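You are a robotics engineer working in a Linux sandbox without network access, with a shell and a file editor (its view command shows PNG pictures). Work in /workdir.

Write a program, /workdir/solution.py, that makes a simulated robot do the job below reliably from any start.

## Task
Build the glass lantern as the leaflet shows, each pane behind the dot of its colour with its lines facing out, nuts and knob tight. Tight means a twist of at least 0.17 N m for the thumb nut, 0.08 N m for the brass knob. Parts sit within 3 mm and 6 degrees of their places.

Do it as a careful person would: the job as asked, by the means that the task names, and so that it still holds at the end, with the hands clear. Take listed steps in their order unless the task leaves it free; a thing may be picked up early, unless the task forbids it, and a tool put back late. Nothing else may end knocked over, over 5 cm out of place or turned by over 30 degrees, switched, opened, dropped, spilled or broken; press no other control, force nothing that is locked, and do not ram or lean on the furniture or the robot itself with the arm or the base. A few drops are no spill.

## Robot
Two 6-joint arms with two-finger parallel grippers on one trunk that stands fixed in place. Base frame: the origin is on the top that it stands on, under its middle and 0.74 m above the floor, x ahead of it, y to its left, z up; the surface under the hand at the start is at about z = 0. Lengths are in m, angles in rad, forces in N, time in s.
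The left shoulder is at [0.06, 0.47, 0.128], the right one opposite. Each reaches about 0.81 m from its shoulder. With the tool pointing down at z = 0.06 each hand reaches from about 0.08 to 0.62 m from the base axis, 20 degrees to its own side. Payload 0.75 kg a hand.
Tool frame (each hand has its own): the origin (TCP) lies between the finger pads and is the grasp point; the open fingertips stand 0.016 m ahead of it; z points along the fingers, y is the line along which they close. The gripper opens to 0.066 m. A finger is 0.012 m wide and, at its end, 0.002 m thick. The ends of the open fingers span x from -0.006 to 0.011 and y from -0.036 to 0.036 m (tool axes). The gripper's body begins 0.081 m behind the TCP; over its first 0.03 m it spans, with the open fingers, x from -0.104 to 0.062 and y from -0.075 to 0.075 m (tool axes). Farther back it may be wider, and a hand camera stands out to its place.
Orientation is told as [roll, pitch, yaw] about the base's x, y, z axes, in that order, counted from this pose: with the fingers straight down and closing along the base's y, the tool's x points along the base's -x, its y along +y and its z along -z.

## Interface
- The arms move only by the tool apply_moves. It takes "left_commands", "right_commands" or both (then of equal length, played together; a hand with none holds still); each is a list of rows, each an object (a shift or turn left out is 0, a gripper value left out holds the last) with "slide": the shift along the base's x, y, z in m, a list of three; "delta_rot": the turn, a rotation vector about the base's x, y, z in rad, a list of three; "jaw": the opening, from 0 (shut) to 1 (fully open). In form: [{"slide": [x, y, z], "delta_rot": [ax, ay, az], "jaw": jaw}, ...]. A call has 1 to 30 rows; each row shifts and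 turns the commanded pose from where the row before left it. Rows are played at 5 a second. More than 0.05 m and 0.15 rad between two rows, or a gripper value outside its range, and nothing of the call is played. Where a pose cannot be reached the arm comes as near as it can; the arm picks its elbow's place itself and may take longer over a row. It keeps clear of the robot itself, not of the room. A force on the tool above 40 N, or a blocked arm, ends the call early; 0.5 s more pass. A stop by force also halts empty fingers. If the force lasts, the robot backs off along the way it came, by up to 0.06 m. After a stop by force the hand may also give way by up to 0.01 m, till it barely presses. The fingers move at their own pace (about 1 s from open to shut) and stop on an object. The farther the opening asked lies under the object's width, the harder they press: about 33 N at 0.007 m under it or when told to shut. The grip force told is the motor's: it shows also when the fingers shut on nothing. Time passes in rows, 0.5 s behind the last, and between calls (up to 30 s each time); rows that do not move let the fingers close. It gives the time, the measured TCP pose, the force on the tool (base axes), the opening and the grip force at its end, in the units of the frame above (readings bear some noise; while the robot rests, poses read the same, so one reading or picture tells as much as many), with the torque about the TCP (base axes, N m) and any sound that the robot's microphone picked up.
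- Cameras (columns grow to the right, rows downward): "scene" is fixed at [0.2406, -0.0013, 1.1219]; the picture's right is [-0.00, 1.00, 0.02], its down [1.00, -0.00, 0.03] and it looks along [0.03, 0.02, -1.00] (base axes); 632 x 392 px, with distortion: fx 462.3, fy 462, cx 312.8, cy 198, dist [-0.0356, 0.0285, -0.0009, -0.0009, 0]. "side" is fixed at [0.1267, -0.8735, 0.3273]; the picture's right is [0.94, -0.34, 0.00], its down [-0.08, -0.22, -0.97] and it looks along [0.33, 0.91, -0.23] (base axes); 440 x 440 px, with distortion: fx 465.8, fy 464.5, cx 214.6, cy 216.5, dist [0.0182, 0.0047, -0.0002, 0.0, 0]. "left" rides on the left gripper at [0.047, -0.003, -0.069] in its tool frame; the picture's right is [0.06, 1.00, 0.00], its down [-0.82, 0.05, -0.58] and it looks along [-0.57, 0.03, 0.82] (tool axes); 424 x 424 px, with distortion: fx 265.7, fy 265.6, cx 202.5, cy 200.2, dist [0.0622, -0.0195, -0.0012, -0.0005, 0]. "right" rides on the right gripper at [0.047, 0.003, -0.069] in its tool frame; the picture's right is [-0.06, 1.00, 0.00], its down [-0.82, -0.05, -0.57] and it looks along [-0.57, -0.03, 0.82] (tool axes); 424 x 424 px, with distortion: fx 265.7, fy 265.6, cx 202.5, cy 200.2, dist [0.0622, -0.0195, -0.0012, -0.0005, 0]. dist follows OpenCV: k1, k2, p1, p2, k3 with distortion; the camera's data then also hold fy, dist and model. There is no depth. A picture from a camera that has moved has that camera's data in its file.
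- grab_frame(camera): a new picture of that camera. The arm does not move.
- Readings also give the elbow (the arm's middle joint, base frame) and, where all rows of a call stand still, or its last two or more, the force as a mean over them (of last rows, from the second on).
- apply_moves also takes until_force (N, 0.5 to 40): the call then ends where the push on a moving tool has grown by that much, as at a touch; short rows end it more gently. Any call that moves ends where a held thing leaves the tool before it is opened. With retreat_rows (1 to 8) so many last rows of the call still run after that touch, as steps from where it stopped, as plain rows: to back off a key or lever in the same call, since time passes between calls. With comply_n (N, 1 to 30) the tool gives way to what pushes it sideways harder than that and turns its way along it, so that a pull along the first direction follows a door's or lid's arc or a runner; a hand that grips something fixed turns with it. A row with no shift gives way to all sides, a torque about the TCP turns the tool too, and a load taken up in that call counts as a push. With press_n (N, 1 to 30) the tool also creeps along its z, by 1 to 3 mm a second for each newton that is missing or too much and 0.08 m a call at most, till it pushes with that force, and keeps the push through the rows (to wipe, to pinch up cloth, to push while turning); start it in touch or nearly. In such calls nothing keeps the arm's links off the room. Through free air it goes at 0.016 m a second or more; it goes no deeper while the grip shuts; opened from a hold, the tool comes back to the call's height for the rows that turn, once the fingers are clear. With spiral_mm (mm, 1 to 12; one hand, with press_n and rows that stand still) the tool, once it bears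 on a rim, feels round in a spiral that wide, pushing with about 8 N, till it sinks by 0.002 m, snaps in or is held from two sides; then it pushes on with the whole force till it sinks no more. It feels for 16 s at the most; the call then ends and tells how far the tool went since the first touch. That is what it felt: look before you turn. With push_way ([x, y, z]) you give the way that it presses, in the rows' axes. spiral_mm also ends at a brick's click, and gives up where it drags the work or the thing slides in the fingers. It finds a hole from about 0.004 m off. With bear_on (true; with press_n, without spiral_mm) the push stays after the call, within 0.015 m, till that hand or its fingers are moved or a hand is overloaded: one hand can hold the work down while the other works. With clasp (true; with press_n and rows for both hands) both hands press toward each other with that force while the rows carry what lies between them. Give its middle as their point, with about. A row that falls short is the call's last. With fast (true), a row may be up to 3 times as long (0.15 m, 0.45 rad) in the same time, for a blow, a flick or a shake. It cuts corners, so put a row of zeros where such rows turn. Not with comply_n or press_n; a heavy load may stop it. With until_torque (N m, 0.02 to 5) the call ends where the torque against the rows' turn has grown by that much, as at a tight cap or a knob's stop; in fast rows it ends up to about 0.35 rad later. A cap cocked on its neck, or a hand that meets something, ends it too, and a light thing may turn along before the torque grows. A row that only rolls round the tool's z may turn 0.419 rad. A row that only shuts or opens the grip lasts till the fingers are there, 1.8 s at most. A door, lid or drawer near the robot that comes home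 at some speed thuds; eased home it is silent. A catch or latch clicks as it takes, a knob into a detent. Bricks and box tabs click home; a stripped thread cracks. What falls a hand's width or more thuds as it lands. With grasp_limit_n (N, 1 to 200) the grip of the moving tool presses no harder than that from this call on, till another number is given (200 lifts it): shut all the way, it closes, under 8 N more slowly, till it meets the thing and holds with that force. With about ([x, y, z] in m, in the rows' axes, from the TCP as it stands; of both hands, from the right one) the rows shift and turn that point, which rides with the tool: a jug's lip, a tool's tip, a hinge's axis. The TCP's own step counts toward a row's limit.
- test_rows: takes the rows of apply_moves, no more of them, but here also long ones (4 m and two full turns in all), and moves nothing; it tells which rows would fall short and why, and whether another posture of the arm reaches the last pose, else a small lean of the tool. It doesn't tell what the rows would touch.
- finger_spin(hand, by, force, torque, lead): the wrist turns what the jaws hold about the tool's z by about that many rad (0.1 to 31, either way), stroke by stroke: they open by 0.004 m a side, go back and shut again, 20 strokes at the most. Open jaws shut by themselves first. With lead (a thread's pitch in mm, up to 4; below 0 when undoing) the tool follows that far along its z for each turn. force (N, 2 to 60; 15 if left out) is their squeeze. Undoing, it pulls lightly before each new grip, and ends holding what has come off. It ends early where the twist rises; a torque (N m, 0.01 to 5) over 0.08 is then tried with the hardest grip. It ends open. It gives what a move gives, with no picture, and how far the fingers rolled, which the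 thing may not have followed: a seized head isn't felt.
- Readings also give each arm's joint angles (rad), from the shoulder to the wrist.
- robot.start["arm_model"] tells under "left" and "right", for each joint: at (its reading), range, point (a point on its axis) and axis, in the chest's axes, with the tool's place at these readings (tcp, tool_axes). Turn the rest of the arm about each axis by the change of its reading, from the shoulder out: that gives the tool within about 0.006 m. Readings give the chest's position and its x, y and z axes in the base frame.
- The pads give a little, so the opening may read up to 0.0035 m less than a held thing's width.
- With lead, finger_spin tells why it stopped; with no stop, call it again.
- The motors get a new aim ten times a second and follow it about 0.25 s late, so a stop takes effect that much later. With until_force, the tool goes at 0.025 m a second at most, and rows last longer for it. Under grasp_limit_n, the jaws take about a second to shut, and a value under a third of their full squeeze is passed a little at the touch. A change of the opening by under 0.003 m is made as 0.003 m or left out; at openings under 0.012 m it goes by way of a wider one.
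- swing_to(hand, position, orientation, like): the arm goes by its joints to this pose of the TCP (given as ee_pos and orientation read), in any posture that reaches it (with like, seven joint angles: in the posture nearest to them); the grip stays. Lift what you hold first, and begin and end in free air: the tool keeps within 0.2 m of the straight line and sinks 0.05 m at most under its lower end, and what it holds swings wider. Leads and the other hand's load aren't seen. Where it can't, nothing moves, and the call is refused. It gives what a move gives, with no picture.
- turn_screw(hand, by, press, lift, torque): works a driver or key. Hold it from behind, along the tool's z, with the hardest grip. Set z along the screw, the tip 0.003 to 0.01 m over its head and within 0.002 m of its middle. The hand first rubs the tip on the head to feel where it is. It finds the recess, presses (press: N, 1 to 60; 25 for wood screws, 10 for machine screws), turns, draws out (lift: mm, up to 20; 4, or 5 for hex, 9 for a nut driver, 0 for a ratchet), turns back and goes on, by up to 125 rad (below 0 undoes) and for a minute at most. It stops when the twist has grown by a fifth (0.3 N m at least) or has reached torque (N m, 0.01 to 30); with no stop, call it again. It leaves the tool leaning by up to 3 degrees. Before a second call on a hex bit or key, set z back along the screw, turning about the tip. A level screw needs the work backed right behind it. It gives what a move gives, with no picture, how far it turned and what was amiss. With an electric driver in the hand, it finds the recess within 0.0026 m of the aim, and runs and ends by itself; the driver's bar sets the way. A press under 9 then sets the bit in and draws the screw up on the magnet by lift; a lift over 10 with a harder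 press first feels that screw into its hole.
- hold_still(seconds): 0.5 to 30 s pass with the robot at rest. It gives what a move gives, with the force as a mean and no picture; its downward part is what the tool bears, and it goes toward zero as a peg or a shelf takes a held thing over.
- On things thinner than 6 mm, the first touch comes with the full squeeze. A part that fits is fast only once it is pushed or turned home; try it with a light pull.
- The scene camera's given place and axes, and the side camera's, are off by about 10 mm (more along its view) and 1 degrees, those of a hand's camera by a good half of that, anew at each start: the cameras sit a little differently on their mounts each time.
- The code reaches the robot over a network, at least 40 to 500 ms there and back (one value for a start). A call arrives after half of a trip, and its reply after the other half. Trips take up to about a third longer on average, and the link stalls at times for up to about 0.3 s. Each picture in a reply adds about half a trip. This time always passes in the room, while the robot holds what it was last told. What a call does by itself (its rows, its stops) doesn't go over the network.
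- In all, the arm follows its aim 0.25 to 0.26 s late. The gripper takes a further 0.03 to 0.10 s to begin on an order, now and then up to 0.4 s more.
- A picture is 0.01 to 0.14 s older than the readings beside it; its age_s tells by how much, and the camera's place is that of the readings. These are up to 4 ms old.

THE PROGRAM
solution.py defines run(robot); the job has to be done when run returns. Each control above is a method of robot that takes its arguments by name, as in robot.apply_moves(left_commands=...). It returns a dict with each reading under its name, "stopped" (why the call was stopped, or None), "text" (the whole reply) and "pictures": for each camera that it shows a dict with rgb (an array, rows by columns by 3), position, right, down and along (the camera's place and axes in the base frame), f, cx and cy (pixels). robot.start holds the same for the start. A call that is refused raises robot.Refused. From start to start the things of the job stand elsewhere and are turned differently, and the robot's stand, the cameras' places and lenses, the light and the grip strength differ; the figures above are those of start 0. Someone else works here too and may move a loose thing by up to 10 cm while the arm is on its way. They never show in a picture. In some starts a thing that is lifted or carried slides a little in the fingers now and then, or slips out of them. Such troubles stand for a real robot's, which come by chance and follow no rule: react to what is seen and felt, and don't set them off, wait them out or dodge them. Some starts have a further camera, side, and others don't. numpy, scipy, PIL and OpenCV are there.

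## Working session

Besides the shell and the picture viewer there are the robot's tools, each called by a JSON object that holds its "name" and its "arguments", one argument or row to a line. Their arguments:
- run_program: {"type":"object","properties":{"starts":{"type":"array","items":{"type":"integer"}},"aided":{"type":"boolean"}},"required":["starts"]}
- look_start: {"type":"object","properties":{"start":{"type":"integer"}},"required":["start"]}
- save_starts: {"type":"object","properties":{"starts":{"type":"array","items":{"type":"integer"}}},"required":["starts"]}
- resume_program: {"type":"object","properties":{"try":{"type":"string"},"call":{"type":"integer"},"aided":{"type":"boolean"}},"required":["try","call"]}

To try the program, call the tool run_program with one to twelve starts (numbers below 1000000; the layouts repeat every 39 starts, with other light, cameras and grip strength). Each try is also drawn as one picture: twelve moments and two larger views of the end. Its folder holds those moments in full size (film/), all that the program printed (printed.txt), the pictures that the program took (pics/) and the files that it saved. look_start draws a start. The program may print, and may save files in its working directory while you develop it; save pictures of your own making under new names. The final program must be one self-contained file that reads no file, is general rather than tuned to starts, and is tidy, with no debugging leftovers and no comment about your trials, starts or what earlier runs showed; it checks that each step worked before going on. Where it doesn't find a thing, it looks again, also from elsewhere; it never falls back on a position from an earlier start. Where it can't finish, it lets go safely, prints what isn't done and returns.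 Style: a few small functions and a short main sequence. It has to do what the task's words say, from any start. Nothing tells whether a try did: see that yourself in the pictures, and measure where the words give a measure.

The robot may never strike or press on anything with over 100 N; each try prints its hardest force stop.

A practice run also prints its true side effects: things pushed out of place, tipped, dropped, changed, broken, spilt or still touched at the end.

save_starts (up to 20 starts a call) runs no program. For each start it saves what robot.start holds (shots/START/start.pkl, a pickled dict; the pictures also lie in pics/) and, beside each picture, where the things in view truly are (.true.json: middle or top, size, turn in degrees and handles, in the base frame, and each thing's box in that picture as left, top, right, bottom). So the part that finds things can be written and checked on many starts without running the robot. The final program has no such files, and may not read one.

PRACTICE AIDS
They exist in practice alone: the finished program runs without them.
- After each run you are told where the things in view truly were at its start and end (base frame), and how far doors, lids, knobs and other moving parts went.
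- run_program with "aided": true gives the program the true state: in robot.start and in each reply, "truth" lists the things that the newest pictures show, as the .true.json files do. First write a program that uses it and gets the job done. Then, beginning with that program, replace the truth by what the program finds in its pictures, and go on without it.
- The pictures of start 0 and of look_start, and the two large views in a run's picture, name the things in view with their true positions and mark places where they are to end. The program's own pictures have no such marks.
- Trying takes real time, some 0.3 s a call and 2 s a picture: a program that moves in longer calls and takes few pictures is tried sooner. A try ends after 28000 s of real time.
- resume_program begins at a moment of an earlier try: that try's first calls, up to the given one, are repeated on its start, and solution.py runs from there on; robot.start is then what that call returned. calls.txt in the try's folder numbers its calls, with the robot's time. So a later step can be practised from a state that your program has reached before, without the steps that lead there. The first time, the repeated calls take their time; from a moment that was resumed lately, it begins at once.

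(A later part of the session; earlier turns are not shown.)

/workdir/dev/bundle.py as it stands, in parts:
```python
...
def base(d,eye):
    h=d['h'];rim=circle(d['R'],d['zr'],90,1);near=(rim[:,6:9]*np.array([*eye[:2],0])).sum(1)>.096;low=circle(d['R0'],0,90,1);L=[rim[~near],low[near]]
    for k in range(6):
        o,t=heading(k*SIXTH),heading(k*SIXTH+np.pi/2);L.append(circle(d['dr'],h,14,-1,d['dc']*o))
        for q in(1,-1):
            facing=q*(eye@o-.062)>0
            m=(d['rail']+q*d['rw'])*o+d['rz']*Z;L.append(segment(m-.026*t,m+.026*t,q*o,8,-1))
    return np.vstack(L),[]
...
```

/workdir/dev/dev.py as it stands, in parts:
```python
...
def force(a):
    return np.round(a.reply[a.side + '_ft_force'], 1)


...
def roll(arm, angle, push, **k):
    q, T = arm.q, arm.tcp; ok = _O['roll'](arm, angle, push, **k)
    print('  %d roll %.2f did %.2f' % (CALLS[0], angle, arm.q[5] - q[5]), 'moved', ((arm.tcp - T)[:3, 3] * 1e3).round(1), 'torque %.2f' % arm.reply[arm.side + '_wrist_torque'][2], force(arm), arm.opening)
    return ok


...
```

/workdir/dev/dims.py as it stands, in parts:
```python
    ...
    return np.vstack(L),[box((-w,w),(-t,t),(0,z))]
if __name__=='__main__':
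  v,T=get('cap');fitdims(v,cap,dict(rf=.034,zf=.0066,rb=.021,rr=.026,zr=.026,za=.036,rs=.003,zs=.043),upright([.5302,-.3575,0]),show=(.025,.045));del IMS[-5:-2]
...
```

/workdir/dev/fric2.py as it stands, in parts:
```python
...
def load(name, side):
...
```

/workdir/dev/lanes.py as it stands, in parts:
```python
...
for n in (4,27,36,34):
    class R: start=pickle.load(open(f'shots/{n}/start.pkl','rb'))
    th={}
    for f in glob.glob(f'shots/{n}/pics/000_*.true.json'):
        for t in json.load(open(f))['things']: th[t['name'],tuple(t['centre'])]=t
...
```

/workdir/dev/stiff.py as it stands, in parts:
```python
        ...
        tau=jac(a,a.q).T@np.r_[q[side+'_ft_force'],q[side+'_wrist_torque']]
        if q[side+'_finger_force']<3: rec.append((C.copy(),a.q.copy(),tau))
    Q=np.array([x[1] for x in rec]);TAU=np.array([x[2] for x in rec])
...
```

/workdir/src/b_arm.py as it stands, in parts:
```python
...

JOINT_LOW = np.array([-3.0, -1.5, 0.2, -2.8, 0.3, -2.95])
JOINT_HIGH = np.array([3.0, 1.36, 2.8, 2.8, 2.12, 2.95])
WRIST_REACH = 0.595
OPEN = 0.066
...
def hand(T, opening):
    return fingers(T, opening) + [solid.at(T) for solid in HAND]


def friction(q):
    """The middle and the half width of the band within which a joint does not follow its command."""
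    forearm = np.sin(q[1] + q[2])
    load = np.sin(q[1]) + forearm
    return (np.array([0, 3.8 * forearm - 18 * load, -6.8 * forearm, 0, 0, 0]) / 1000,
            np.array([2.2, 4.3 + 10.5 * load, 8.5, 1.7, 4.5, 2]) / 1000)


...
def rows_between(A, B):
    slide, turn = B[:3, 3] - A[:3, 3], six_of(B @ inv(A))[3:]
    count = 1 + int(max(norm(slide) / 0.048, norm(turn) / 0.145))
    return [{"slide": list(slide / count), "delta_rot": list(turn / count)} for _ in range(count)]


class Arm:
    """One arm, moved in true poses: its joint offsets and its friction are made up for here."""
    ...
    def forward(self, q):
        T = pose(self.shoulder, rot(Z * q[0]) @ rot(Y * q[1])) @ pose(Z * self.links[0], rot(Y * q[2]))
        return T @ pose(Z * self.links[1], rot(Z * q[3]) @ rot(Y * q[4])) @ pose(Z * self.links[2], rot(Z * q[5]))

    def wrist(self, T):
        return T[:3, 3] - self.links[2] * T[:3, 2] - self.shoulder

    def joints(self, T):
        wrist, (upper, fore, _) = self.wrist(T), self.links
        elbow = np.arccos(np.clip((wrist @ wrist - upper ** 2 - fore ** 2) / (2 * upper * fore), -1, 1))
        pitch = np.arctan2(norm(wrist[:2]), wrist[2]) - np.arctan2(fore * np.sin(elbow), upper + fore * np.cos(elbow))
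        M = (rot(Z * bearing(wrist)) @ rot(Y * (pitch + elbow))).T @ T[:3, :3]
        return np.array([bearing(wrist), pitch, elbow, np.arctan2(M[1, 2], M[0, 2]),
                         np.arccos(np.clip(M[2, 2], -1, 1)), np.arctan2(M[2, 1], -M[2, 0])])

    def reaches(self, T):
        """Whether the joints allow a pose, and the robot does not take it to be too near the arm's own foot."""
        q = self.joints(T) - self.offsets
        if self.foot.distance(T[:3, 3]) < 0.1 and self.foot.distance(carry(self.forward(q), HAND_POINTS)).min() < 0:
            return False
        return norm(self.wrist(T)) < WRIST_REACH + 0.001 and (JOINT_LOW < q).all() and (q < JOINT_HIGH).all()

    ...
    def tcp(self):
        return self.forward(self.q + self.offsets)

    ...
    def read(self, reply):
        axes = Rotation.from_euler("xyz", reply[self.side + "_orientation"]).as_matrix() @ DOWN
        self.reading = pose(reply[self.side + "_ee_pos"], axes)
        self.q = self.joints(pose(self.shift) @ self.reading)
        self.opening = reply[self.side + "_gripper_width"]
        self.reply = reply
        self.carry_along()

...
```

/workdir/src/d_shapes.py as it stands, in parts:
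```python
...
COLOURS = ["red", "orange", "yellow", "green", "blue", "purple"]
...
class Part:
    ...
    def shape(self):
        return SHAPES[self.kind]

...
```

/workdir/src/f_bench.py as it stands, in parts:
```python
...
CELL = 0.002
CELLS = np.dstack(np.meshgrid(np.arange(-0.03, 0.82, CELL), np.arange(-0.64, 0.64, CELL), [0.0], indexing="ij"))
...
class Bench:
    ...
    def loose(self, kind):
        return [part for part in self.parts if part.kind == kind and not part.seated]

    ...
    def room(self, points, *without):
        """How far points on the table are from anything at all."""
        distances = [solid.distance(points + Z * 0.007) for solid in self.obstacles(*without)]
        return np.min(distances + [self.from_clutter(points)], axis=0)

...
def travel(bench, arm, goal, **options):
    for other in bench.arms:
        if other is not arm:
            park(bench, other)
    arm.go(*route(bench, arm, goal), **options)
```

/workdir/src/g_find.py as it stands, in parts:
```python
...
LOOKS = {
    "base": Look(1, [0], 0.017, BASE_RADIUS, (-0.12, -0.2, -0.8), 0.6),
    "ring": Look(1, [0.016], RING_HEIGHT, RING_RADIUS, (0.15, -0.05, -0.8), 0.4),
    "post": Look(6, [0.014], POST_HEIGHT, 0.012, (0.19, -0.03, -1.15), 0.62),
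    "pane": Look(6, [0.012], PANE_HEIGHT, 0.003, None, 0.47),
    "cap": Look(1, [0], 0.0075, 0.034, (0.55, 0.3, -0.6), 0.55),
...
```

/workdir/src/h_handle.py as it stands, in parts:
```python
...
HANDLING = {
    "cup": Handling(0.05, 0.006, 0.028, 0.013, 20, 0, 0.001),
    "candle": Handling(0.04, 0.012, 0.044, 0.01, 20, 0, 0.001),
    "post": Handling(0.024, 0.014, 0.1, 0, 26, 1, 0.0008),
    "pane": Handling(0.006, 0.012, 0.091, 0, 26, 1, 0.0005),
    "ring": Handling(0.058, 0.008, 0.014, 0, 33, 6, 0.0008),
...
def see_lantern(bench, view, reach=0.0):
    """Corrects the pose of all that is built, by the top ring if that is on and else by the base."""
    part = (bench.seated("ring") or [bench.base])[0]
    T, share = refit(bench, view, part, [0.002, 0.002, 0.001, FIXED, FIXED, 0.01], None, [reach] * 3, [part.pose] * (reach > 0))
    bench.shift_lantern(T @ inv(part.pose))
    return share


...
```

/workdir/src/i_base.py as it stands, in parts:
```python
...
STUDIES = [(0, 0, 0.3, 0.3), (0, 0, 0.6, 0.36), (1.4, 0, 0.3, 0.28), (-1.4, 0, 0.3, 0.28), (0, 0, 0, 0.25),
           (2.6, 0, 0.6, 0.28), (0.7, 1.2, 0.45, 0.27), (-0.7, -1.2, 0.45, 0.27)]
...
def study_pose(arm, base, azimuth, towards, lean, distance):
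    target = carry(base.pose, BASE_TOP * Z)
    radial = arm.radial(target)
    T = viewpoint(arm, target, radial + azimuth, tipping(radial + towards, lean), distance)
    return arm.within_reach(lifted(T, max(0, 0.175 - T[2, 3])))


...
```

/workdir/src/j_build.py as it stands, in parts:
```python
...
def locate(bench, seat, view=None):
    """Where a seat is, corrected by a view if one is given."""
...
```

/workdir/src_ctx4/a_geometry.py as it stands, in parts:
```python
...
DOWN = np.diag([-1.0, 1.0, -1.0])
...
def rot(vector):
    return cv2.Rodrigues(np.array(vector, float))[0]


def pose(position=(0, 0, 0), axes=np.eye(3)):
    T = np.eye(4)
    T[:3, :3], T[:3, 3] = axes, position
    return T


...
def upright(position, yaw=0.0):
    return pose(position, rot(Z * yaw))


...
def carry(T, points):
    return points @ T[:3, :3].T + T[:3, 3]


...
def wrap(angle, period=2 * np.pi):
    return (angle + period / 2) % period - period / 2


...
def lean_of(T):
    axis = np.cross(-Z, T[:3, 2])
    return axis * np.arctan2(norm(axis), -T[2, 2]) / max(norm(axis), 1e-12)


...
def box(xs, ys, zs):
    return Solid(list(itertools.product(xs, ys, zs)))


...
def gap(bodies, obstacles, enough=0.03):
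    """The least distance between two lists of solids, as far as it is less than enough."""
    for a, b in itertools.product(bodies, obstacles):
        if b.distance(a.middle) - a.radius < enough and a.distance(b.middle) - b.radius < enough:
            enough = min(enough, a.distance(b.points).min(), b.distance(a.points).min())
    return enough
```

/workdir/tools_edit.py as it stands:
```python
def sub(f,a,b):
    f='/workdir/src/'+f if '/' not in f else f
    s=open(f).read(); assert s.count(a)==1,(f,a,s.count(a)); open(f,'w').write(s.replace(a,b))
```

```bash
cd /workdir && cat > dev/dry.py <<'E'
"""Kinematic dry run with stubbed vision: checks planning and the code paths."""
from dev.lab import *
import json, io, contextlib, time
KIND={'post':('post',.053,np.pi),'pane':('pane',.05,np.pi),'cup':('cup',.016,0),'votive':('candle',.025,0),'top ring':('ring',.004,0),'nut':('nut',.006,0),'cap':('cap',.0222,0),'knob':('knob',.0147,0)}
def things(n):
    th={}
    for f in glob.glob(f'shots/{n}/pics/000_*.true.json'):
        for t in json.load(open(f))['things']: th[t['name'],tuple(t['centre'])]=t
    return list(th.values())
class Fake:
    Refused=RuntimeError
    def __init__(m,n):
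        m.start=pickle.load(open(f'shots/{n}/start.pkl','rb')); m.arms={k:Arm(m,k) for k in ('left','right')}
        m.C={k:a.forward(a.aim) for k,a in m.arms.items()}; m.open=dict(left=.066,right=.066); m.width=.02; m.strokes=0; m.torque=0; m.calls=0; m.rows=0; m.floor=None
    def reply(m,stopped=None):
        r=dict(stopped=stopped,text='')
        for k,a in m.arms.items():
            T=a.forward(a.q); r.update({k+'_ee_pos':T[:3,3],k+'_orientation':Rotation.from_matrix(T[:3,:3]@DOWN).as_euler('xyz'),k+'_gripper_width':m.open[k],k+'_wrist_torque':[0,0,m.torque],k+'_ft_force':[0,0,0],k+'_finger_force':0})
        return r
    def apply_moves(m,left_commands=None,right_commands=None,until_torque=None,grasp_limit_n=None):
        k='left' if left_commands else 'right'; a=m.arms[k]; rows=left_commands or right_commands; assert len(rows)<=30; m.calls+=1; m.rows+=len(rows)
        for row in rows:
            sl,dr=np.array(row.get('slide',[0,0,0.])),np.array(row.get('delta_rot',[0,0,0.])); assert norm(sl)<=.05 and norm(dr)<=.15
            if 'jaw' in row: assert 0<=row['jaw']<=1; m.open[k]=row['jaw']*.066 or m.width-.002; m.torque=0
            m.C[k]=pose(m.C[k][:3,3]+sl,rot(dr)@m.C[k][:3,:3]); aim=a.joints(m.C[k])
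            if norm(a.wrist(m.C[k]))>.6055 or (aim<JOINT_LOW-.1).any() or (aim>JOINT_HIGH+.1).any(): print('UNREACHABLE',k,aim.round(2),norm(a.wrist(m.C[k])))
            sag,band=friction(a.q); e=aim-sag-a.q; q=a.q+e-np.clip(e,-band,band)
            if m.floor: q[:5]=a.q[:5]
            a.q=q
        m.torque*=1.4
        if until_torque:
            m.strokes+=1
            if m.strokes%5==0: m.torque=.1; m.C[k]=a.forward(a.resting_aim); return m.reply('torque')
        return m.reply()
def dry(n):
    R=Fake(n); th=things(n); O=s._O
    def snap(arm):
        class V: pose=arm.tcp@arm.mount
        R.calls+=1; return V
    def find_base(b):
        if b.base not in b.parts:
            t=[t for t in th if 'base' in t['name']][0]; b.base.pose=upright(np.array(t['centre'])*[1,1,0],np.radians(t['yaw'])-np.pi/2); b.parts.append(b.base)
    def study_base(b):
        b.dots=COLOURS
        for arm,st in itertools.product(b.arms,STUDIES):
            T=study_pose(arm,b.base,*st)
            if arm.reaches(T) and gap(hand(T,OPEN),b.fixtures)>.015: travel(b,arm,T,opening=OPEN)
    def read_table(b,_):
        if len(b.parts)>1: return
        b.walls=[box((.69,.8),(-1,1),(0,.7))]
        for t in th:
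            for w,(kind,h,y) in KIND.items():
                if t['name'].endswith(w) or w=='votive' and w in t['name']: b.parts.append(Part(kind,upright(np.array(t['centre'][:2]+[t['foot_top_z'][0]]),np.radians(t['yaw'])+y),t['name'].split()[0] if kind=='pane' else None))
        mask=np.zeros(CELLS.shape[:2],bool)
        for p in b.loose('pane'): l=carry(inv(p.pose),CELLS); mask|=(abs(l[...,0])<.044)&(abs(l[...,1])<.025)
        for p in b.loose('post'): l=carry(inv(p.pose),CELLS); mask|=(abs(l[...,0]+.02)<.06)&(abs(l[...,1])<.032)
        for p in b.loose('ring'): l=carry(inv(p.pose),CELLS); mask|=norm(l[...,:2],axis=2)<.1
        b.clutter=CELL*ndimage.distance_transform_edt(~mask)
        print('missing',{k:l.count-len(b.loose(k)) for k,l in LOOKS.items() if k!='base' and l.count!=len(b.loose(k))})
    def close_in(b,arm,part,*a): R.width=HANDLING[part.kind].width; return close0(b,arm,part,*a)
    def roll(*a,**k):
        R.floor=True; r=roll0(*a,**k); return r
    def let_go(arm): R.floor=False; return let0(arm)
    def install(b,seat):
        if [p for p in b.loose(seat.kind) if p.colour==seat.colour]: return inst0(b,seat)
        if seat.anchor!='cap' and seat.kind in('ring','cap'): p=Part(seat.kind,locate(b,seat)); p.seated=True; p.seat=seat; b.parts.append(p)
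    s.snap,s.find_base,s.study_base,s.read_table,s.Survey,s.close_in,s.roll,s.let_go,s.install=snap,find_base,study_base,read_table,lambda v:None,close_in,roll,let_go,install
    s.refit=lambda b,v,part,*a,**k:(part.pose,1.)
    s.CALLS[0]=0; O['run'](R); print('calls',R.calls,'rows',R.rows)
close0,roll0,let0,inst0=s.close_in,s.roll,s.let_go,s.install
if __name__=='__main__' or True:
    for n in map(int,sys.argv[1:]):
        f=io.StringIO(); t=time.time()
        with contextlib.redirect_stdout(f):
            try: dry(n)
            except Exception: import traceback; traceback.print_exc(file=f,limit=-4)
        open(f'tmp/dry{n}.txt','w').write(f.getvalue())
        print(n,'%.0fs'%(time.time()-t),*[l for l in f.getvalue().splitlines() if not l.startswith(('  0','0 ')) or 'SHIFT' in l],sep=' | ')
E
echo "import dev.dry" > tmp/dry.py; ./py tmp/dry.py 4 2>&1 | cut -c1-1500
```

```text
4 | 11s | missing {'cap': 1, 'nut': 3, 'knob': 1} | 0 SHIFTED cup [0.165 0.074] [0.11  0.196] | calls 555 rows 3618
```

```bash
cd /workdir && export OMP_NUM_THREADS=1 OPENBLAS_NUM_THREADS=1; (./py tmp/dry.py $(seq 0 2 38) > tmp/o1.txt 2>&1 &  ./py tmp/dry.py $(seq 1 2 38) > tmp/o2.txt 2>&1; wait); cat tmp/o1.txt tmp/o2.txt | sed 's/0 SHIFTED \([a-z]*\) \[[^]]*\] \[[^]]*\]/S:\1/g' | cut -c1-420
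```

```text
0 | 9s | missing {'cap': 1, 'nut': 3, 'knob': 1} | calls 503 rows 3338
2 | 10s | missing {'cap': 1, 'nut': 3, 'knob': 1} | calls 517 rows 3420
4 | 11s | missing {'cap': 1, 'nut': 3, 'knob': 1} | S:cup | calls 555 rows 3618
6 | 10s | missing {'cap': 1, 'nut': 3, 'knob': 1} | S:cup | S:candle | calls 572 rows 3727
8 | 10s | missing {'cap': 1, 'nut': 3, 'knob': 1} | calls 517 rows 3482
10 | 11s | missing {'cap': 1, 'nut': 3, 'knob': 1} | calls 504 rows 3353
12 | 11s | missing {'cap': 1, 'nut': 3, 'knob': 1} | calls 516 rows 3399
14 | 9s | missing {'cap': 1, 'nut': 3, 'knob': 1} | S:candle | calls 532 rows 3554
16 | 10s | missing {'cap': 1, 'nut': 3, 'knob': 1} | S:cup | calls 546 rows 3573
18 | 9s | missing {'cap': 1, 'nut': 3, 'knob': 1} | S:cup | calls 533 rows 3524
20 | 8s | missing {'cap': 1, 'nut': 3, 'knob': 1} | calls 515 rows 3389
22 | 10s | missing {'cap': 1, 'nut': 3, 'knob': 1} | calls 508 rows 3370
24 | 9s | missing {'cap': 1, 'nut': 3, 'knob': 1} | calls 514 rows 3457
26 | 10s | missing {'cap': 1, 'nut': 3, 'knob': 1} | S:candle | calls 520 rows 3390
28 | 10s | missing {'cap': 1, 'nut': 3, 'knob': 1} | S:cup | Trouble: no arm can bring the pane to its place | Trouble: no arm can bring the pane to its place | Trouble: no arm can bring the pane to its place | Trouble: no arm can bring the pane to its place | Not done: blue pane, purple pane, top ring, thumb nut 1, thumb nut 2, thumb nut 3, cap, knob | calls 675 rows 4380
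30 | 9s | missing {'cap': 1, 'nut': 3, 'knob': 1} | S:cup | calls 536 rows 3539
32 | 10s | missing {'cap': 1, 'nut': 3, 'knob': 1} | calls 507 rows 3362
34 | 12s | missing {'cap': 1, 'nut': 3, 'knob': 1} | S:cup | calls 544 rows 3520
36 | 12s | missing {'cap': 1, 'nut': 3, 'knob': 1} | calls 524 rows 3439
38 | 9s | missing {'cap': 1, 'nut': 3, 'knob': 1} | calls 521 rows 3567
1 | 9s | missing {'cap': 1, 'nut': 3, 'knob': 1} | calls 512 rows 3403
3 | 9s | missing {'cap': 1, 'nut': 3, 'knob': 1} | calls 507 rows 3346
5 | 10s | missing {'cap': 1, 'nut': 3, 'knob': 1} | S:candle | calls 525 rows 3483
7 | 7s | missing {'cap': 1, 'nut': 3, 'knob': 1} | calls 412 rows 2633
9 | 11s | missing {'cap': 1, 'nut': 3, 'knob': 1} | S:candle | calls 555 rows 3576
11 | 8s | missing {'cap': 1, 'nut': 3, 'knob': 1} | calls 498 rows 3285
13 | 9s | missing {'cap': 1, 'nut': 3, 'knob': 1} | calls 517 rows 3392
15 | 9s | missing {'cap': 1, 'nut': 3, 'knob': 1} | calls 509 rows 3351
17 | 8s | missing {'cap': 1, 'nut': 3, 'knob': 1} | calls 505 rows 3334
19 | 9s | missing {'cap': 1, 'nut': 3, 'knob': 1} | calls 414 rows 2592
21 | 8s | missing {'cap': 1, 'nut': 3, 'knob': 1} | calls 497 rows 3291
23 | 9s | missing {'cap': 1, 'nut': 3, 'knob': 1} | calls 503 rows 3323
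25 | 10s | missing {'cap': 1, 'nut': 3, 'knob': 1} | S:candle | calls 555 rows 3641
27 | 10s | missing {'cap': 1, 'nut': 3, 'knob': 1} | calls 516 rows 3390
29 | 10s | missing {'cap': 1, 'nut': 3, 'knob': 1} | S:cup | calls 547 rows 3691
31 | 9s | missing {'cap': 1, 'nut': 3, 'knob': 1} | calls 511 rows 3394
33 | 10s | missing {'cap': 1, 'nut': 3, 'knob': 1} | S:cup | calls 542 rows 3502
35 | 9s | missing {'cap': 1, 'nut': 3, 'knob': 1} | calls 508 rows 3375
37 | 9s | missing {'cap': 1, 'nut': 3, 'knob': 1} | calls 502 rows 3328
```

```bash
cd /workdir && cat > tmp/a.py <<'E'
import glob,json,collections
c=collections.Counter()
for n in range(39):
    th={}
    for f in glob.glob(f'shots/{n}/pics/000_*.true.json'):
        for t in json.load(open(f))['things']: th[t['name'],tuple(t['centre'])]=t
    for k in th: c[k[0]]+=1
print(c)
E
./py tmp/a.py; grep -v " fit \|grip\|LINED\|RESULT" tmp/dry28.txt | head -50
```

```text
Counter({'grooved post': 234, 'slate lantern base': 39, 'red pane': 39, 'orange pane': 39, 'yellow pane': 39, 'green pane': 39, 'blue pane': 39, 'purple pane': 39, 'glass candle cup': 39, 'votive candle': 39, 'top ring': 39})
missing {'cap': 1, 'nut': 3, 'knob': 1}
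0 LANE [ 0.371 -0.05 ] [ 0.3   -0.044] [ 0.228 -0.038] over 0.128 -> 0.000 room 0.040
  0 plan cup  right cost 0.00 lean 0.00 q5 -0.09 -> -0.00  (0.2s)
0 SHIFTED cup [ 0.211 -0.115] [ 0.206 -0.22 ]
0 LANE [ 0.292 -0.043] [ 0.26  -0.041] [ 0.228 -0.038] over 0.049 -> 0.000 room 0.061
0 LANE [ 0.228 -0.038] [ 0.228 -0.038] [ 0.228 -0.038] over 0.000 -> 0.000 room 0.071
0 ---- cup
  0 plan cup  right cost 0.53 lean 0.00 q5 -0.00 -> -0.82  (0.3s)
0 ---- candle
  0 plan candle  right cost 0.14 lean 0.00 q5 -0.12 -> -0.04  (0.1s)
0 ---- post 1
  0 plan post  left cost 0.06 lean 0.00 q5 2.18 -> -0.42  (0.1s)
  0 plan post  left cost 0.06 lean 0.00 q5 2.02 -> -0.42  (0.1s)
  0 plan post  left cost 0.05 lean 0.00 q5 1.91 -> -0.42  (0.1s)
  0 plan post  left cost 0.06 lean 0.00 q5 2.30 -> -0.42  (0.1s)
  0 plan post  left cost 0.06 lean 0.00 q5 2.15 -> -0.42  (0.1s)
  0 plan post  left cost 0.06 lean 0.00 q5 2.03 -> -0.42  (0.1s)
0 ---- post 2
  0 plan post  left cost 0.29 lean -0.12 q5 -2.37 -> 0.28  (0.1s)
  0 plan post  left cost 0.29 lean -0.12 q5 -2.50 -> 0.28  (0.1s)
  0 plan post  left cost 0.29 lean -0.12 q5 -2.25 -> 0.28  (0.1s)
  0 plan post  left cost 0.29 lean -0.12 q5 -2.38 -> 0.28  (0.1s)
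  0 plan post  left cost 0.26 lean -0.12 q5 -2.48 -> 0.28  (0.1s)
0 ---- post 3
  0 plan post  left cost 0.65 lean 0.46 q5 0.75 -> 2.44  (0.1s)
  0 plan post  left cost 0.65 lean 0.46 q5 0.69 -> 2.44  (0.1s)
  0 plan post  left cost 0.77 lean 0.46 q5 0.88 -> 2.44  (0.1s)
  0 plan post  left cost 0.77 lean 0.46 q5 0.81 -> 2.44  (0.1s)
0 ---- post 4
  0 plan post  left cost 1.18 lean 0.46 q5 1.56 -> 2.61  (0.1s)
  0 plan post  left cost 1.25 lean 0.46 q5 1.74 -> 2.61  (0.1s)
  0 plan post  left cost 1.18 lean 0.46 q5 1.62 -> 2.61  (0.1s)
0 ---- post 5
  0 plan post  left cost 0.63 lean -0.35 q5 0.34 -> -0.36  (0.1s)
  0 plan post  left cost 0.64 lean -0.35 q5 0.88 -> 0.32  (0.1s)
0 ---- post 6
  0 plan post  left cost 0.15 lean -0.12 q5 0.94 -> -0.58  (0.1s)
0 ---- red pane
  0 plan pane red right cost 0.93 lean 0.00 q5 0.23 -> 1.31  (0.1s)
0 ---- orange pane
  0 plan pane orange right cost 0.47 lean 0.00 q5 0.52 -> 0.35  (0.0s)
0 ---- yellow pane
  0 plan pane yellow right cost 0.46 lean 0.00 q5 0.01 -> -0.72  (0.0s)
0 ---- green pane
  0 plan pane green right cost 0.54 lean 0.00 q5 0.43 -> -1.92  (0.1s)
0 ---- blue pane
  0 plan none pane
Trouble: no arm can bring the pane to its place
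0 RECOVER
0 ---- blue pane
```

```bash
cd /workdir && cat > tmp/a.py <<'E'
from dev.lab import *
st=pickle.load(open('shots/4/start.pkl','rb'))
print(st['arm_model']['right']['range'])
for f in sorted(glob.glob('runs/02[1-3]*/log.pkl')):
    G=pickle.load(open(f,'rb'))
    Q=[q[k] for n,name,kw,q in G['replies'] for k in q if 'joint' in k]
    print(f,np.abs(Q).max(0))
E
./py tmp/a.py; grep -n "joints(" src/*.py | cut -c1-170
```

```text
[[-3.05433, 3.05433], [-1.81514, 1.22173], [0.0, 0.0], [0.03491, 3.10669], [-3.05433, 3.05433], [-1.8326, 2.19911], [-3.05433, 3.05433]]
src/b_arm.py:72:    def joints(self, T):
src/b_arm.py:82:        q = self.joints(T) - self.offsets
src/b_arm.py:114:        self.q = self.joints(pose(self.shift) @ self.reading)
src/b_arm.py:125:        lean, q = lean_of(T), self.joints(T)
src/b_arm.py:157:            goal = self.joints(T) - self.offsets
src/e_calibrate.py:12:    arm.q = arm.joints(view.told @ inv(arm.bracket))
src/e_calibrate.py:44:    joints = [[arm.joints(sighting.view.told @ inv(arm.bracket)) for sighting in arm.sightings] for arm in arms]
src/h_handle.py:44:    twist = np.abs(arm.joints(T)[[3, 5]] - arm.offsets[[3, 5]])
src/i_base.py:63:        view.pose = arm.forward(arm.joints(view.told @ inv(arm.bracket)) + arm.offsets) @ arm.mount
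src/j_build.py:148:    angles = np.linspace(-2.7, 2.7, 37) - (arm.joints(T) - arm.offsets)[5]Traceback (most recent call last):
  File "/workdir/tmp/a.py", line 7, in <module>
    print(f,np.abs(Q).max(0))
            ~~~~~~^^^
ValueError: setting an array element with a sequence. The requested array has an inhomogeneous shape after 1 dimensions. The detected shape was (150,) + inhomogeneous part.
```

```bash
cd /workdir && cat > tmp/a.py <<'E'
from dev.lab import *
for f in sorted(glob.glob('runs/02[1-3]*/log.pkl')):
    G=pickle.load(open(f,'rb'))
    Q=[q[k] for n,name,kw,q in G['replies'] for k in q if 'joint' in k and len(q[k])==7]
    print(f,np.abs(Q).max(0))
E
./py tmp/a.py; grep -h "nut\|cap\|knob" runs/024_start7/printed.txt | grep STOCK; grep -h STOCK runs/024_*/printed.txt
```

```text
runs/021_start1/log.pkl [1.606 0.637 0.    2.332 0.468 2.021 2.777]
runs/021_start10/log.pkl [1.681 0.721 0.    2.389 0.463 2.037 2.707]
runs/021_start16/log.pkl [1.408 0.754 0.    2.278 0.485 2.051 2.756]
runs/021_start2/log.pkl [1.356 0.75  0.    2.232 0.463 2.047 2.697]
runs/021_start25/log.pkl [1.326 0.787 0.    2.241 0.483 2.025 2.653]
runs/021_start27/log.pkl [1.539 0.74  0.    2.403 0.454 2.066 2.681]
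runs/021_start34/log.pkl [1.395 0.744 0.    2.236 0.468 2.059 2.656]
runs/021_start4/log.pkl [1.325 0.812 0.    2.279 0.49  2.025 2.735]
runs/022_start7/log.pkl [1.567 0.88  0.    1.953 0.136 2.213 2.773]
runs/023_start22/log.pkl [1.747 0.808 0.    2.375 0.48  2.026 3.06 ]
runs/023_start24/log.pkl [1.759 0.752 0.    2.532 0.48  2.066 2.904]
runs/023_start7/log.pkl [1.724 0.778 0.    2.409 0.604 2.068 3.063]
96 STOCK complete 55s ring(567,257,16) cap(417,-335,-1) candle(605,-450,-1) cup(443,36,-2) nut(241,139,14) nut(182,244,14) nut(220,199,14) knob(337,-330,-1)
495 STOCK {'nut': -1} 11s cap(418,-335,0) candle(604,-450,0) cup(442,36,-2) nut(182,244,14) nut(241,139,14) knob(336,-330,0)
686 STOCK {'nut': -2} 11s cap(417,-336,-2) candle(606,-450,0) cup(442,36,-1) nut(241,139,14) knob(337,-331,-1)
99 STOCK complete 53s ring(525,350,14) cap(479,-446,0) candle(454,-251,0) cup(173,-185,0) nut(202,347,13) nut(230,213,14) nut(204,277,14) knob(502,-317,0)
240 STOCK complete 24s ring(525,350,15) cap(480,-447,1) candle(455,-252,1) cup(174,-185,0) nut(203,347,13) nut(205,277,14) nut(230,212,13) knob(502,-317,0)
824 STOCK {'nut': -1} 11s cap(480,-447,1) candle(454,-252,0) cup(173,-185,0) knob(502,-317,0)
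887 STOCK {'nut': -1} 10s cap(480,-446,1) candle(454,-251,1) cup(174,-184,0) knob(502,-317,0)
99 STOCK complete 54s ring(506,405,13) cap(664,-272,0) candle(242,3,0) cup(108,-269,0) nut(149,253,13) nut(170,309,13) nut(191,365,13) knob(499,-298,0)
259 STOCK complete 23s ring(505,404,13) cap(662,-272,1) candle(141,115,0) cup(107,-269,0) nut(190,365,13) nut(149,253,13) nut(170,309,13) knob(498,-298,0)
99 STOCK complete 50s ring(527,433,13) cap(454,-163,0) candle(448,-299,0) cup(162,75,0) nut(166,237,14) nut(161,296,13) nut(143,369,13) knob(563,-201,0)
259 STOCK {'nut': -1} 26s ring(527,433,14) cap(454,-162,0) candle(449,-299,1) cup(396,244,0) nut(166,237,15) nut(161,296,14) knob(563,-200,1)
784 STOCK {'nut': -1} 11s cap(455,-162,0) candle(449,-299,2) cup(396,243,0) knob(563,-200,1)
847 STOCK complete 11s cap(454,-162,1) candle(448,-299,0) cup(396,243,0) nut(141,370,13) knob(563,-201,2)
96 STOCK complete 55s ring(567,257,16) cap(417,-335,-1) candle(605,-450,-1) cup(443,36,-2) nut(241,139,14) nut(182,244,14) nut(220,199,14) knob(337,-330,-1)
495 STOCK {'nut': -1} 11s cap(418,-335,0) candle(604,-450,0) cup(442,36,-2) nut(182,244,14) nut(241,139,14) knob(336,-330,0)
686 STOCK {'nut': -2} 11s cap(417,-336,-2) candle(606,-450,0) cup(442,36,-1) nut(241,139,14) knob(337,-331,-1)
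```

```bash
cd /workdir && cat > tmp/e.py <<'E'
from tools_edit import sub
sub('b_arm.py','0.3, -2.95])','0.3, -3.02])')
sub('b_arm.py','2.12, 2.95])','2.12, 3.02])')
sub('b_arm.py','''    def reaches(self, T):''','''    def readings_for(self, T):
        return wrap(self.joints(T) - self.offsets)

    def reaches(self, T):''')
sub('b_arm.py','        q = self.joints(T) - self.offsets\n','        q = self.readings_for(T)\n')
sub('b_arm.py','lean_of(T), self.joints(T)','lean_of(T), self.readings_for(T)')
sub('b_arm.py','goal = self.joints(T) - self.offsets','goal = self.readings_for(T)')
sub('h_handle.py','arm.joints(T)[[3, 5]] - arm.offsets[[3, 5]]','arm.readings_for(T)[[3, 5]]')
sub('j_build.py','(arm.joints(T) - arm.offsets)[5]','arm.readings_for(T)[5]')
sub('/workdir/dev/dry.py','''        mask=np.zeros(CELLS.shape[:2],bool)
''','''        rng=np.random.default_rng(n); P=sorted(b.loose('post'),key=lambda p:p.pose[:3,3]@b.loose('post')[0].pose[:3,0])[-3:]
        for p in P: b.parts.append(Part('nut',pose(carry(p.pose,np.array([.057,0,0])))))
        mask=np.zeros(CELLS.shape[:2],bool)
''')
sub('/workdir/dev/dry.py','''        print('missing\'''','''        for kind in ('cap','knob'):
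            while 1:
                p=np.array([rng.uniform(.15,.665),rng.uniform(-.47,-.05),0])
                if b.room(p)>(.03 if p[0]>.62 else .07) and norm(p-[.06,-.47,0])<.64: b.parts.append(Part(kind,pose(p))); break
        print('missing\'''')
E
./py tmp/e.py; ./build.sh dev/hooks.py dev/dev.py
cat > dryall.sh <<'E'
export OMP_NUM_THREADS=1 OPENBLAS_NUM_THREADS=1; (./py tmp/dry.py $(seq 0 2 38) > tmp/o1.txt 2>&1 &  ./py tmp/dry.py $(seq 1 2 38) > tmp/o2.txt 2>&1; wait); cat tmp/o1.txt tmp/o2.txt | sed 's/0 SHIFTED \([a-z]*\) \[[^]]*\] \[[^]]*\]/S:\1/g; s/missing {} | //' | cut -c1-330
E
timeout 570 bash dryall.sh
```

```text
1887 solution.py
0 | 1s | Traceback (most recent call last): |   File "/workdir/dev/dry.py", line 64, in read_table |     if b.room(p)>(.03 if p[0]>.62 else .07) and norm(p-[.06,-.47,0])<.64: b.parts.append(Part(kind,pose(p))); break |        ~~~~~~^^^ |   File "/workdir/solution.py", line 724, in room |     return np.min(distances + [self.from_
2 | 1s | Traceback (most recent call last): |   File "/workdir/dev/dry.py", line 64, in read_table |     if b.room(p)>(.03 if p[0]>.62 else .07) and norm(p-[.06,-.47,0])<.64: b.parts.append(Part(kind,pose(p))); break |        ~~~~~~^^^ |   File "/workdir/solution.py", line 724, in room |     return np.min(distances + [self.from_
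4 | 1s | Traceback (most recent call last): |   File "/workdir/dev/dry.py", line 64, in read_table |     if b.room(p)>(.03 if p[0]>.62 else .07) and norm(p-[.06,-.47,0])<.64: b.parts.append(Part(kind,pose(p))); break |        ~~~~~~^^^ |   File "/workdir/solution.py", line 724, in room |     return np.min(distances + [self.from_
6 | 1s | Traceback (most recent call last): |   File "/workdir/dev/dry.py", line 64, in read_table |     if b.room(p)>(.03 if p[0]>.62 else .07) and norm(p-[.06,-.47,0])<.64: b.parts.append(Part(kind,pose(p))); break |        ~~~~~~^^^ |   File "/workdir/solution.py", line 724, in room |     return np.min(distances + [self.from_
8 | 1s | Traceback (most recent call last): |   File "/workdir/dev/dry.py", line 64, in read_table |     if b.room(p)>(.03 if p[0]>.62 else .07) and norm(p-[.06,-.47,0])<.64: b.parts.append(Part(kind,pose(p))); break |        ~~~~~~^^^ |   File "/workdir/solution.py", line 724, in room |     return np.min(distances + [self.from_
10 | 1s | Traceback (most recent call last): |   File "/workdir/dev/dry.py", line 64, in read_table |     if b.room(p)>(.03 if p[0]>.62 else .07) and norm(p-[.06,-.47,0])<.64: b.parts.append(Part(kind,pose(p))); break |        ~~~~~~^^^ |   File "/workdir/solution.py", line 724, in room |     return np.min(distances + [self.from
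12 | 1s | Traceback (most recent call last): |   File "/workdir/dev/dry.py", line 64, in read_table |     if b.room(p)>(.03 if p[0]>.62 else .07) and norm(p-[.06,-.47,0])<.64: b.parts.append(Part(kind,pose(p))); break |        ~~~~~~^^^ |   File "/workdir/solution.py", line 724, in room |     return np.min(distances + [self.from
14 | 1s | Traceback (most recent call last): |   File "/workdir/dev/dry.py", line 64, in read_table |     if b.room(p)>(.03 if p[0]>.62 else .07) and norm(p-[.06,-.47,0])<.64: b.parts.append(Part(kind,pose(p))); break |        ~~~~~~^^^ |   File "/workdir/solution.py", line 724, in room |     return np.min(distances + [self.from
16 | 1s | Traceback (most recent call last): |   File "/workdir/dev/dry.py", line 64, in read_table |     if b.room(p)>(.03 if p[0]>.62 else .07) and norm(p-[.06,-.47,0])<.64: b.parts.append(Part(kind,pose(p))); break |        ~~~~~~^^^ |   File "/workdir/solution.py", line 724, in room |     return np.min(distances + [self.from
18 | 1s | Traceback (most recent call last): |   File "/workdir/dev/dry.py", line 64, in read_table |     if b.room(p)>(.03 if p[0]>.62 else .07) and norm(p-[.06,-.47,0])<.64: b.parts.append(Part(kind,pose(p))); break |        ~~~~~~^^^ |   File "/workdir/solution.py", line 724, in room |     return np.min(distances + [self.from
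20 | 1s | Traceback (most recent call last): |   File "/workdir/dev/dry.py", line 64, in read_table |     if b.room(p)>(.03 if p[0]>.62 else .07) and norm(p-[.06,-.47,0])<.64: b.parts.append(Part(kind,pose(p))); break |        ~~~~~~^^^ |   File "/workdir/solution.py", line 724, in room |     return np.min(distances + [self.from
22 | 1s | Traceback (most recent call last): |   File "/workdir/dev/dry.py", line 64, in read_table |     if b.room(p)>(.03 if p[0]>.62 else .07) and norm(p-[.06,-.47,0])<.64: b.parts.append(Part(kind,pose(p))); break |        ~~~~~~^^^ |   File "/workdir/solution.py", line 724, in room |     return np.min(distances + [self.from
24 | 1s | Traceback (most recent call last): |   File "/workdir/dev/dry.py", line 64, in read_table |     if b.room(p)>(.03 if p[0]>.62 else .07) and norm(p-[.06,-.47,0])<.64: b.parts.append(Part(kind,pose(p))); break |        ~~~~~~^^^ |   File "/workdir/solution.py", line 724, in room |     return np.min(distances + [self.from
26 | 1s | Traceback (most recent call last): |   File "/workdir/dev/dry.py", line 64, in read_table |     if b.room(p)>(.03 if p[0]>.62 else .07) and norm(p-[.06,-.47,0])<.64: b.parts.append(Part(kind,pose(p))); break |        ~~~~~~^^^ |   File "/workdir/solution.py", line 724, in room |     return np.min(distances + [self.from
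28 | 1s | Traceback (most recent call last): |   File "/workdir/dev/dry.py", line 64, in read_table |     if b.room(p)>(.03 if p[0]>.62 else .07) and norm(p-[.06,-.47,0])<.64: b.parts.append(Part(kind,pose(p))); break |        ~~~~~~^^^ |   File "/workdir/solution.py", line 724, in room |     return np.min(distances + [self.from
30 | 1s | Traceback (most recent call last): |   File "/workdir/dev/dry.py", line 64, in read_table |     if b.room(p)>(.03 if p[0]>.62 else .07) and norm(p-[.06,-.47,0])<.64: b.parts.append(Part(kind,pose(p))); break |        ~~~~~~^^^ |   File "/workdir/solution.py", line 724, in room |     return np.min(distances + [self.from
32 | 1s | Traceback (most recent call last): |   File "/workdir/dev/dry.py", line 64, in read_table |     if b.room(p)>(.03 if p[0]>.62 else .07) and norm(p-[.06,-.47,0])<.64: b.parts.append(Part(kind,pose(p))); break |        ~~~~~~^^^ |   File "/workdir/solution.py", line 724, in room |     return np.min(distances + [self.from
34 | 1s | Traceback (most recent call last): |   File "/workdir/dev/dry.py", line 64, in read_table |     if b.room(p)>(.03 if p[0]>.62 else .07) and norm(p-[.06,-.47,0])<.64: b.parts.append(Part(kind,pose(p))); break |        ~~~~~~^^^ |   File "/workdir/solution.py", line 724, in room |     return np.min(distances + [self.from
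36 | 1s | Traceback (most recent call last): |   File "/workdir/dev/dry.py", line 64, in read_table |     if b.room(p)>(.03 if p[0]>.62 else .07) and norm(p-[.06,-.47,0])<.64: b.parts.append(Part(kind,pose(p))); break |        ~~~~~~^^^ |   File "/workdir/solution.py", line 724, in room |     return np.min(distances + [self.from
38 | 1s | Traceback (most recent call last): |   File "/workdir/dev/dry.py", line 64, in read_table |     if b.room(p)>(.03 if p[0]>.62 else .07) and norm(p-[.06,-.47,0])<.64: b.parts.append(Part(kind,pose(p))); break |        ~~~~~~^^^ |   File "/workdir/solution.py", line 724, in room |     return np.min(distances + [self.from
1 | 1s | Traceback (most recent call last): |   File "/workdir/dev/dry.py", line 64, in read_table |     if b.room(p)>(.03 if p[0]>.62 else .07) and norm(p-[.06,-.47,0])<.64: b.parts.append(Part(kind,pose(p))); break |        ~~~~~~^^^ |   File "/workdir/solution.py", line 724, in room |     return np.min(distances + [self.from_
3 | 1s | Traceback (most recent call last): |   File "/workdir/dev/dry.py", line 64, in read_table |     if b.room(p)>(.03 if p[0]>.62 else .07) and norm(p-[.06,-.47,0])<.64: b.parts.append(Part(kind,pose(p))); break |        ~~~~~~^^^ |   File "/workdir/solution.py", line 724, in room |     return np.min(distances + [self.from_
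5 | 1s | Traceback (most recent call last): |   File "/workdir/dev/dry.py", line 64, in read_table |     if b.room(p)>(.03 if p[0]>.62 else .07) and norm(p-[.06,-.47,0])<.64: b.parts.append(Part(kind,pose(p))); break |        ~~~~~~^^^ |   File "/workdir/solution.py", line 724, in room |     return np.min(distances + [self.from_
7 | 1s | Traceback (most recent call last): |   File "/workdir/dev/dry.py", line 64, in read_table |     if b.room(p)>(.03 if p[0]>.62 else .07) and norm(p-[.06,-.47,0])<.64: b.parts.append(Part(kind,pose(p))); break |        ~~~~~~^^^ |   File "/workdir/solution.py", line 724, in room |     return np.min(distances + [self.from_
9 | 1s | Traceback (most recent call last): |   File "/workdir/dev/dry.py", line 64, in read_table |     if b.room(p)>(.03 if p[0]>.62 else .07) and norm(p-[.06,-.47,0])<.64: b.parts.append(Part(kind,pose(p))); break |        ~~~~~~^^^ |   File "/workdir/solution.py", line 724, in room |     return np.min(distances + [self.from_
11 | 1s | Traceback (most recent call last): |   File "/workdir/dev/dry.py", line 64, in read_table |     if b.room(p)>(.03 if p[0]>.62 else .07) and norm(p-[.06,-.47,0])<.64: b.parts.append(Part(kind,pose(p))); break |        ~~~~~~^^^ |   File "/workdir/solution.py", line 724, in room |     return np.min(distances + [self.from
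13 | 1s | Traceback (most recent call last): |   File "/workdir/dev/dry.py", line 64, in read_table |     if b.room(p)>(.03 if p[0]>.62 else .07) and norm(p-[.06,-.47,0])<.64: b.parts.append(Part(kind,pose(p))); break |        ~~~~~~^^^ |   File "/workdir/solution.py", line 724, in room |     return np.min(distances + [self.from
15 | 1s | Traceback (most recent call last): |   File "/workdir/dev/dry.py", line 64, in read_table |     if b.room(p)>(.03 if p[0]>.62 else .07) and norm(p-[.06,-.47,0])<.64: b.parts.append(Part(kind,pose(p))); break |        ~~~~~~^^^ |   File "/workdir/solution.py", line 724, in room |     return np.min(distances + [self.from
17 | 1s | Traceback (most recent call last): |   File "/workdir/dev/dry.py", line 64, in read_table |     if b.room(p)>(.03 if p[0]>.62 else .07) and norm(p-[.06,-.47,0])<.64: b.parts.append(Part(kind,pose(p))); break |        ~~~~~~^^^ |   File "/workdir/solution.py", line 724, in room |     return np.min(distances + [self.from
19 | 1s | Traceback (most recent call last): |   File "/workdir/dev/dry.py", line 64, in read_table |     if b.room(p)>(.03 if p[0]>.62 else .07) and norm(p-[.06,-.47,0])<.64: b.parts.append(Part(kind,pose(p))); break |        ~~~~~~^^^ |   File "/workdir/solution.py", line 724, in room |     return np.min(distances + [self.from
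21 | 1s | Traceback (most recent call last): |   File "/workdir/dev/dry.py", line 64, in read_table |     if b.room(p)>(.03 if p[0]>.62 else .07) and norm(p-[.06,-.47,0])<.64: b.parts.append(Part(kind,pose(p))); break |        ~~~~~~^^^ |   File "/workdir/solution.py", line 724, in room |     return np.min(distances + [self.from
23 | 1s | Traceback (most recent call last): |   File "/workdir/dev/dry.py", line 64, in read_table |     if b.room(p)>(.03 if p[0]>.62 else .07) and norm(p-[.06,-.47,0])<.64: b.parts.append(Part(kind,pose(p))); break |        ~~~~~~^^^ |   File "/workdir/solution.py", line 724, in room |     return np.min(distances + [self.from
25 | 1s | Traceback (most recent call last): |   File "/workdir/dev/dry.py", line 64, in read_table |     if b.room(p)>(.03 if p[0]>.62 else .07) and norm(p-[.06,-.47,0])<.64: b.parts.append(Part(kind,pose(p))); break |        ~~~~~~^^^ |   File "/workdir/solution.py", line 724, in room |     return np.min(distances + [self.from
27 | 1s | Traceback (most recent call last): |   File "/workdir/dev/dry.py", line 64, in read_table |     if b.room(p)>(.03 if p[0]>.62 else .07) and norm(p-[.06,-.47,0])<.64: b.parts.append(Part(kind,pose(p))); break |        ~~~~~~^^^ |   File "/workdir/solution.py", line 724, in room |     return np.min(distances + [self.from
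29 | 1s | Traceback (most recent call last): |   File "/workdir/dev/dry.py", line 64, in read_table |     if b.room(p)>(.03 if p[0]>.62 else .07) and norm(p-[.06,-.47,0])<.64: b.parts.append(Part(kind,pose(p))); break |        ~~~~~~^^^ |   File "/workdir/solution.py", line 724, in room |     return np.min(distances + [self.from
31 | 1s | Traceback (most recent call last): |   File "/workdir/dev/dry.py", line 64, in read_table |     if b.room(p)>(.03 if p[0]>.62 else .07) and norm(p-[.06,-.47,0])<.64: b.parts.append(Part(kind,pose(p))); break |        ~~~~~~^^^ |   File "/workdir/solution.py", line 724, in room |     return np.min(distances + [self.from
33 | 1s | Traceback (most recent call last): |   File "/workdir/dev/dry.py", line 64, in read_table |     if b.room(p)>(.03 if p[0]>.62 else .07) and norm(p-[.06,-.47,0])<.64: b.parts.append(Part(kind,pose(p))); break |        ~~~~~~^^^ |   File "/workdir/solution.py", line 724, in room |     return np.min(distances + [self.from
35 | 1s | Traceback (most recent call last): |   File "/workdir/dev/dry.py", line 64, in read_table |     if b.room(p)>(.03 if p[0]>.62 else .07) and norm(p-[.06,-.47,0])<.64: b.parts.append(Part(kind,pose(p))); break |        ~~~~~~^^^ |   File "/workdir/solution.py", line 724, in room |     return np.min(distances + [self.from
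37 | 1s | Traceback (most recent call last): |   File "/workdir/dev/dry.py", line 64, in read_table |     if b.room(p)>(.03 if p[0]>.62 else .07) and norm(p-[.06,-.47,0])<.64: b.parts.append(Part(kind,pose(p))); break |        ~~~~~~^^^ |   File "/workdir/solution.py", line 724, in room |     return np.min(distances + [self.from
```

```bash
cd /workdir && sed -i 's/b.room(p)>/b.room(p[None])[0]>/' dev/dry.py && cat > dryall.sh <<'E'
export OMP_NUM_THREADS=1 OPENBLAS_NUM_THREADS=1; (./py tmp/dry.py $(seq 0 2 38) > tmp/o1.txt 2>&1 &  ./py tmp/dry.py $(seq 1 2 38) > tmp/o2.txt 2>&1; wait); cat tmp/o1.txt tmp/o2.txt | sed 's/0 SHIFTED \([a-z]*\) \[[^]]*\] \[[^]]*\]/\1/g; s/missing {} | //; s/ | / /g; s/ rows.*//' > tmp/o3.txt;  grep -v "Tr\|UNR" tmp/o3.txt | tr '\n' ';'; echo; grep "Tr\|UNR" tmp/o3.txt | cut -c1-400 | head -8
E
./py tmp/dry.py 4 | cut -c1-600 && timeout 570 bash dryall.sh
```

```text
4 | 16s | missing {} | 0 SHIFTED cup [0.165 0.074] [0.446 0.244] | 0 SHIFTED knob [ 0.653 -0.436] [ 0.334 -0.012] | calls 795 rows 5283
0 13s nut calls 746;2 16s nut nut calls 767;4 17s cup knob calls 795;6 16s cup candle knob nut nut calls 846;8 13s nut calls 752;10 17s nut calls 752;12 16s nut knob calls 790;14 15s candle nut nut calls 785;16 18s cup nut knob calls 818;20 12s knob nut calls 770;22 14s nut calls 747;24 15s nut calls 752;26 14s candle nut knob calls 776;28 14s cup nut calls 763;30 13s cup nut calls 773;32 16s nut knob calls 777;34 16s cup nut calls 793;36 17s nut calls 764;38 15s nut knob calls 784;1 14s nut nut calls 763;3 14s nut nut calls 766;5 15s candle nut calls 781;7 13s nut calls 669;9 16s candle nut calls 812;13 14s knob nut nut calls 782;15 15s nut nut knob calls 778;17 13s nut nut calls 755;19 16s nut knob calls 681;23 16s nut nut knob calls 773;25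 17s candle nut nut knob calls 823;27 15s nut calls 768;29 14s cup nut calls 784;31 13s nut calls 743;35 13s nut calls 743;37 14s nut knob calls 761;
18 18s cup nut Trouble: no free way for the right arm calls 856
11 14s nut Trouble: no free way for the right arm knob calls 837
21 17s nut nut Trouble: no free way for the right arm calls 837
33 18s cup nut nut Trouble: no free way for the right arm calls 885
```

```bash
cd /workdir && for n in 18 11 21 33; do grep -v " fit \|grip\|LINED\|roll" tmp/dry$n.txt | grep -B3 -A4 Trouble; echo; done
```

```text
  0 plan none knob
  0 plan knob  right cost 0.99 lean 0.35 q5 -2.40 -> -1.01  (0.6s)
  0 plan knob  right cost 0.54 lean 0.00 q5 -1.40 -> 0.07  (0.1s)
Trouble: no free way for the right arm
0 RECOVER
0 ---- knob
  0 plan knob  right cost 0.23 lean 0.00 q5 -2.60 -> 0.07  (0.1s)
  0 CAUGHT True [0.  0.  1.4]

  0 plan none knob
  0 plan knob  right cost 0.92 lean 0.35 q5 -2.60 -> -1.01  (0.1s)
  0 plan knob  right cost 0.43 lean 0.00 q5 -1.40 -> 0.03  (0.1s)
Trouble: no free way for the right arm
0 RECOVER
0 ---- knob
  0 plan none knob
  0 plan knob  right cost 0.60 lean 0.24 q5 -2.32 -> -0.80  (0.2s)

  0 plan none knob
  0 plan knob  right cost 0.98 lean 0.35 q5 -2.47 -> -1.01  (0.3s)
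  0 plan knob  right cost 0.46 lean 0.00 q5 -1.40 -> 0.07  (0.1s)
Trouble: no free way for the right arm
0 RECOVER
0 ---- knob
  0 plan knob  right cost 0.22 lean 0.00 q5 -2.37 -> 0.07  (0.1s)
  0 CAUGHT True [0.  0.  1.5]

  0 plan none knob
  0 plan knob  right cost 1.13 lean 0.35 q5 -1.82 -> -1.01  (0.8s)
  0 plan knob  right cost 0.48 lean 0.00 q5 -0.35 -> -0.09  (0.1s)
Trouble: no free way for the right arm
0 RECOVER
0 ---- knob
  0 plan knob  right cost 0.43 lean 0.00 q5 -2.36 -> -0.09  (0.1s)
  0 CAUGHT True [-0.4 -0.5  0.6]
```

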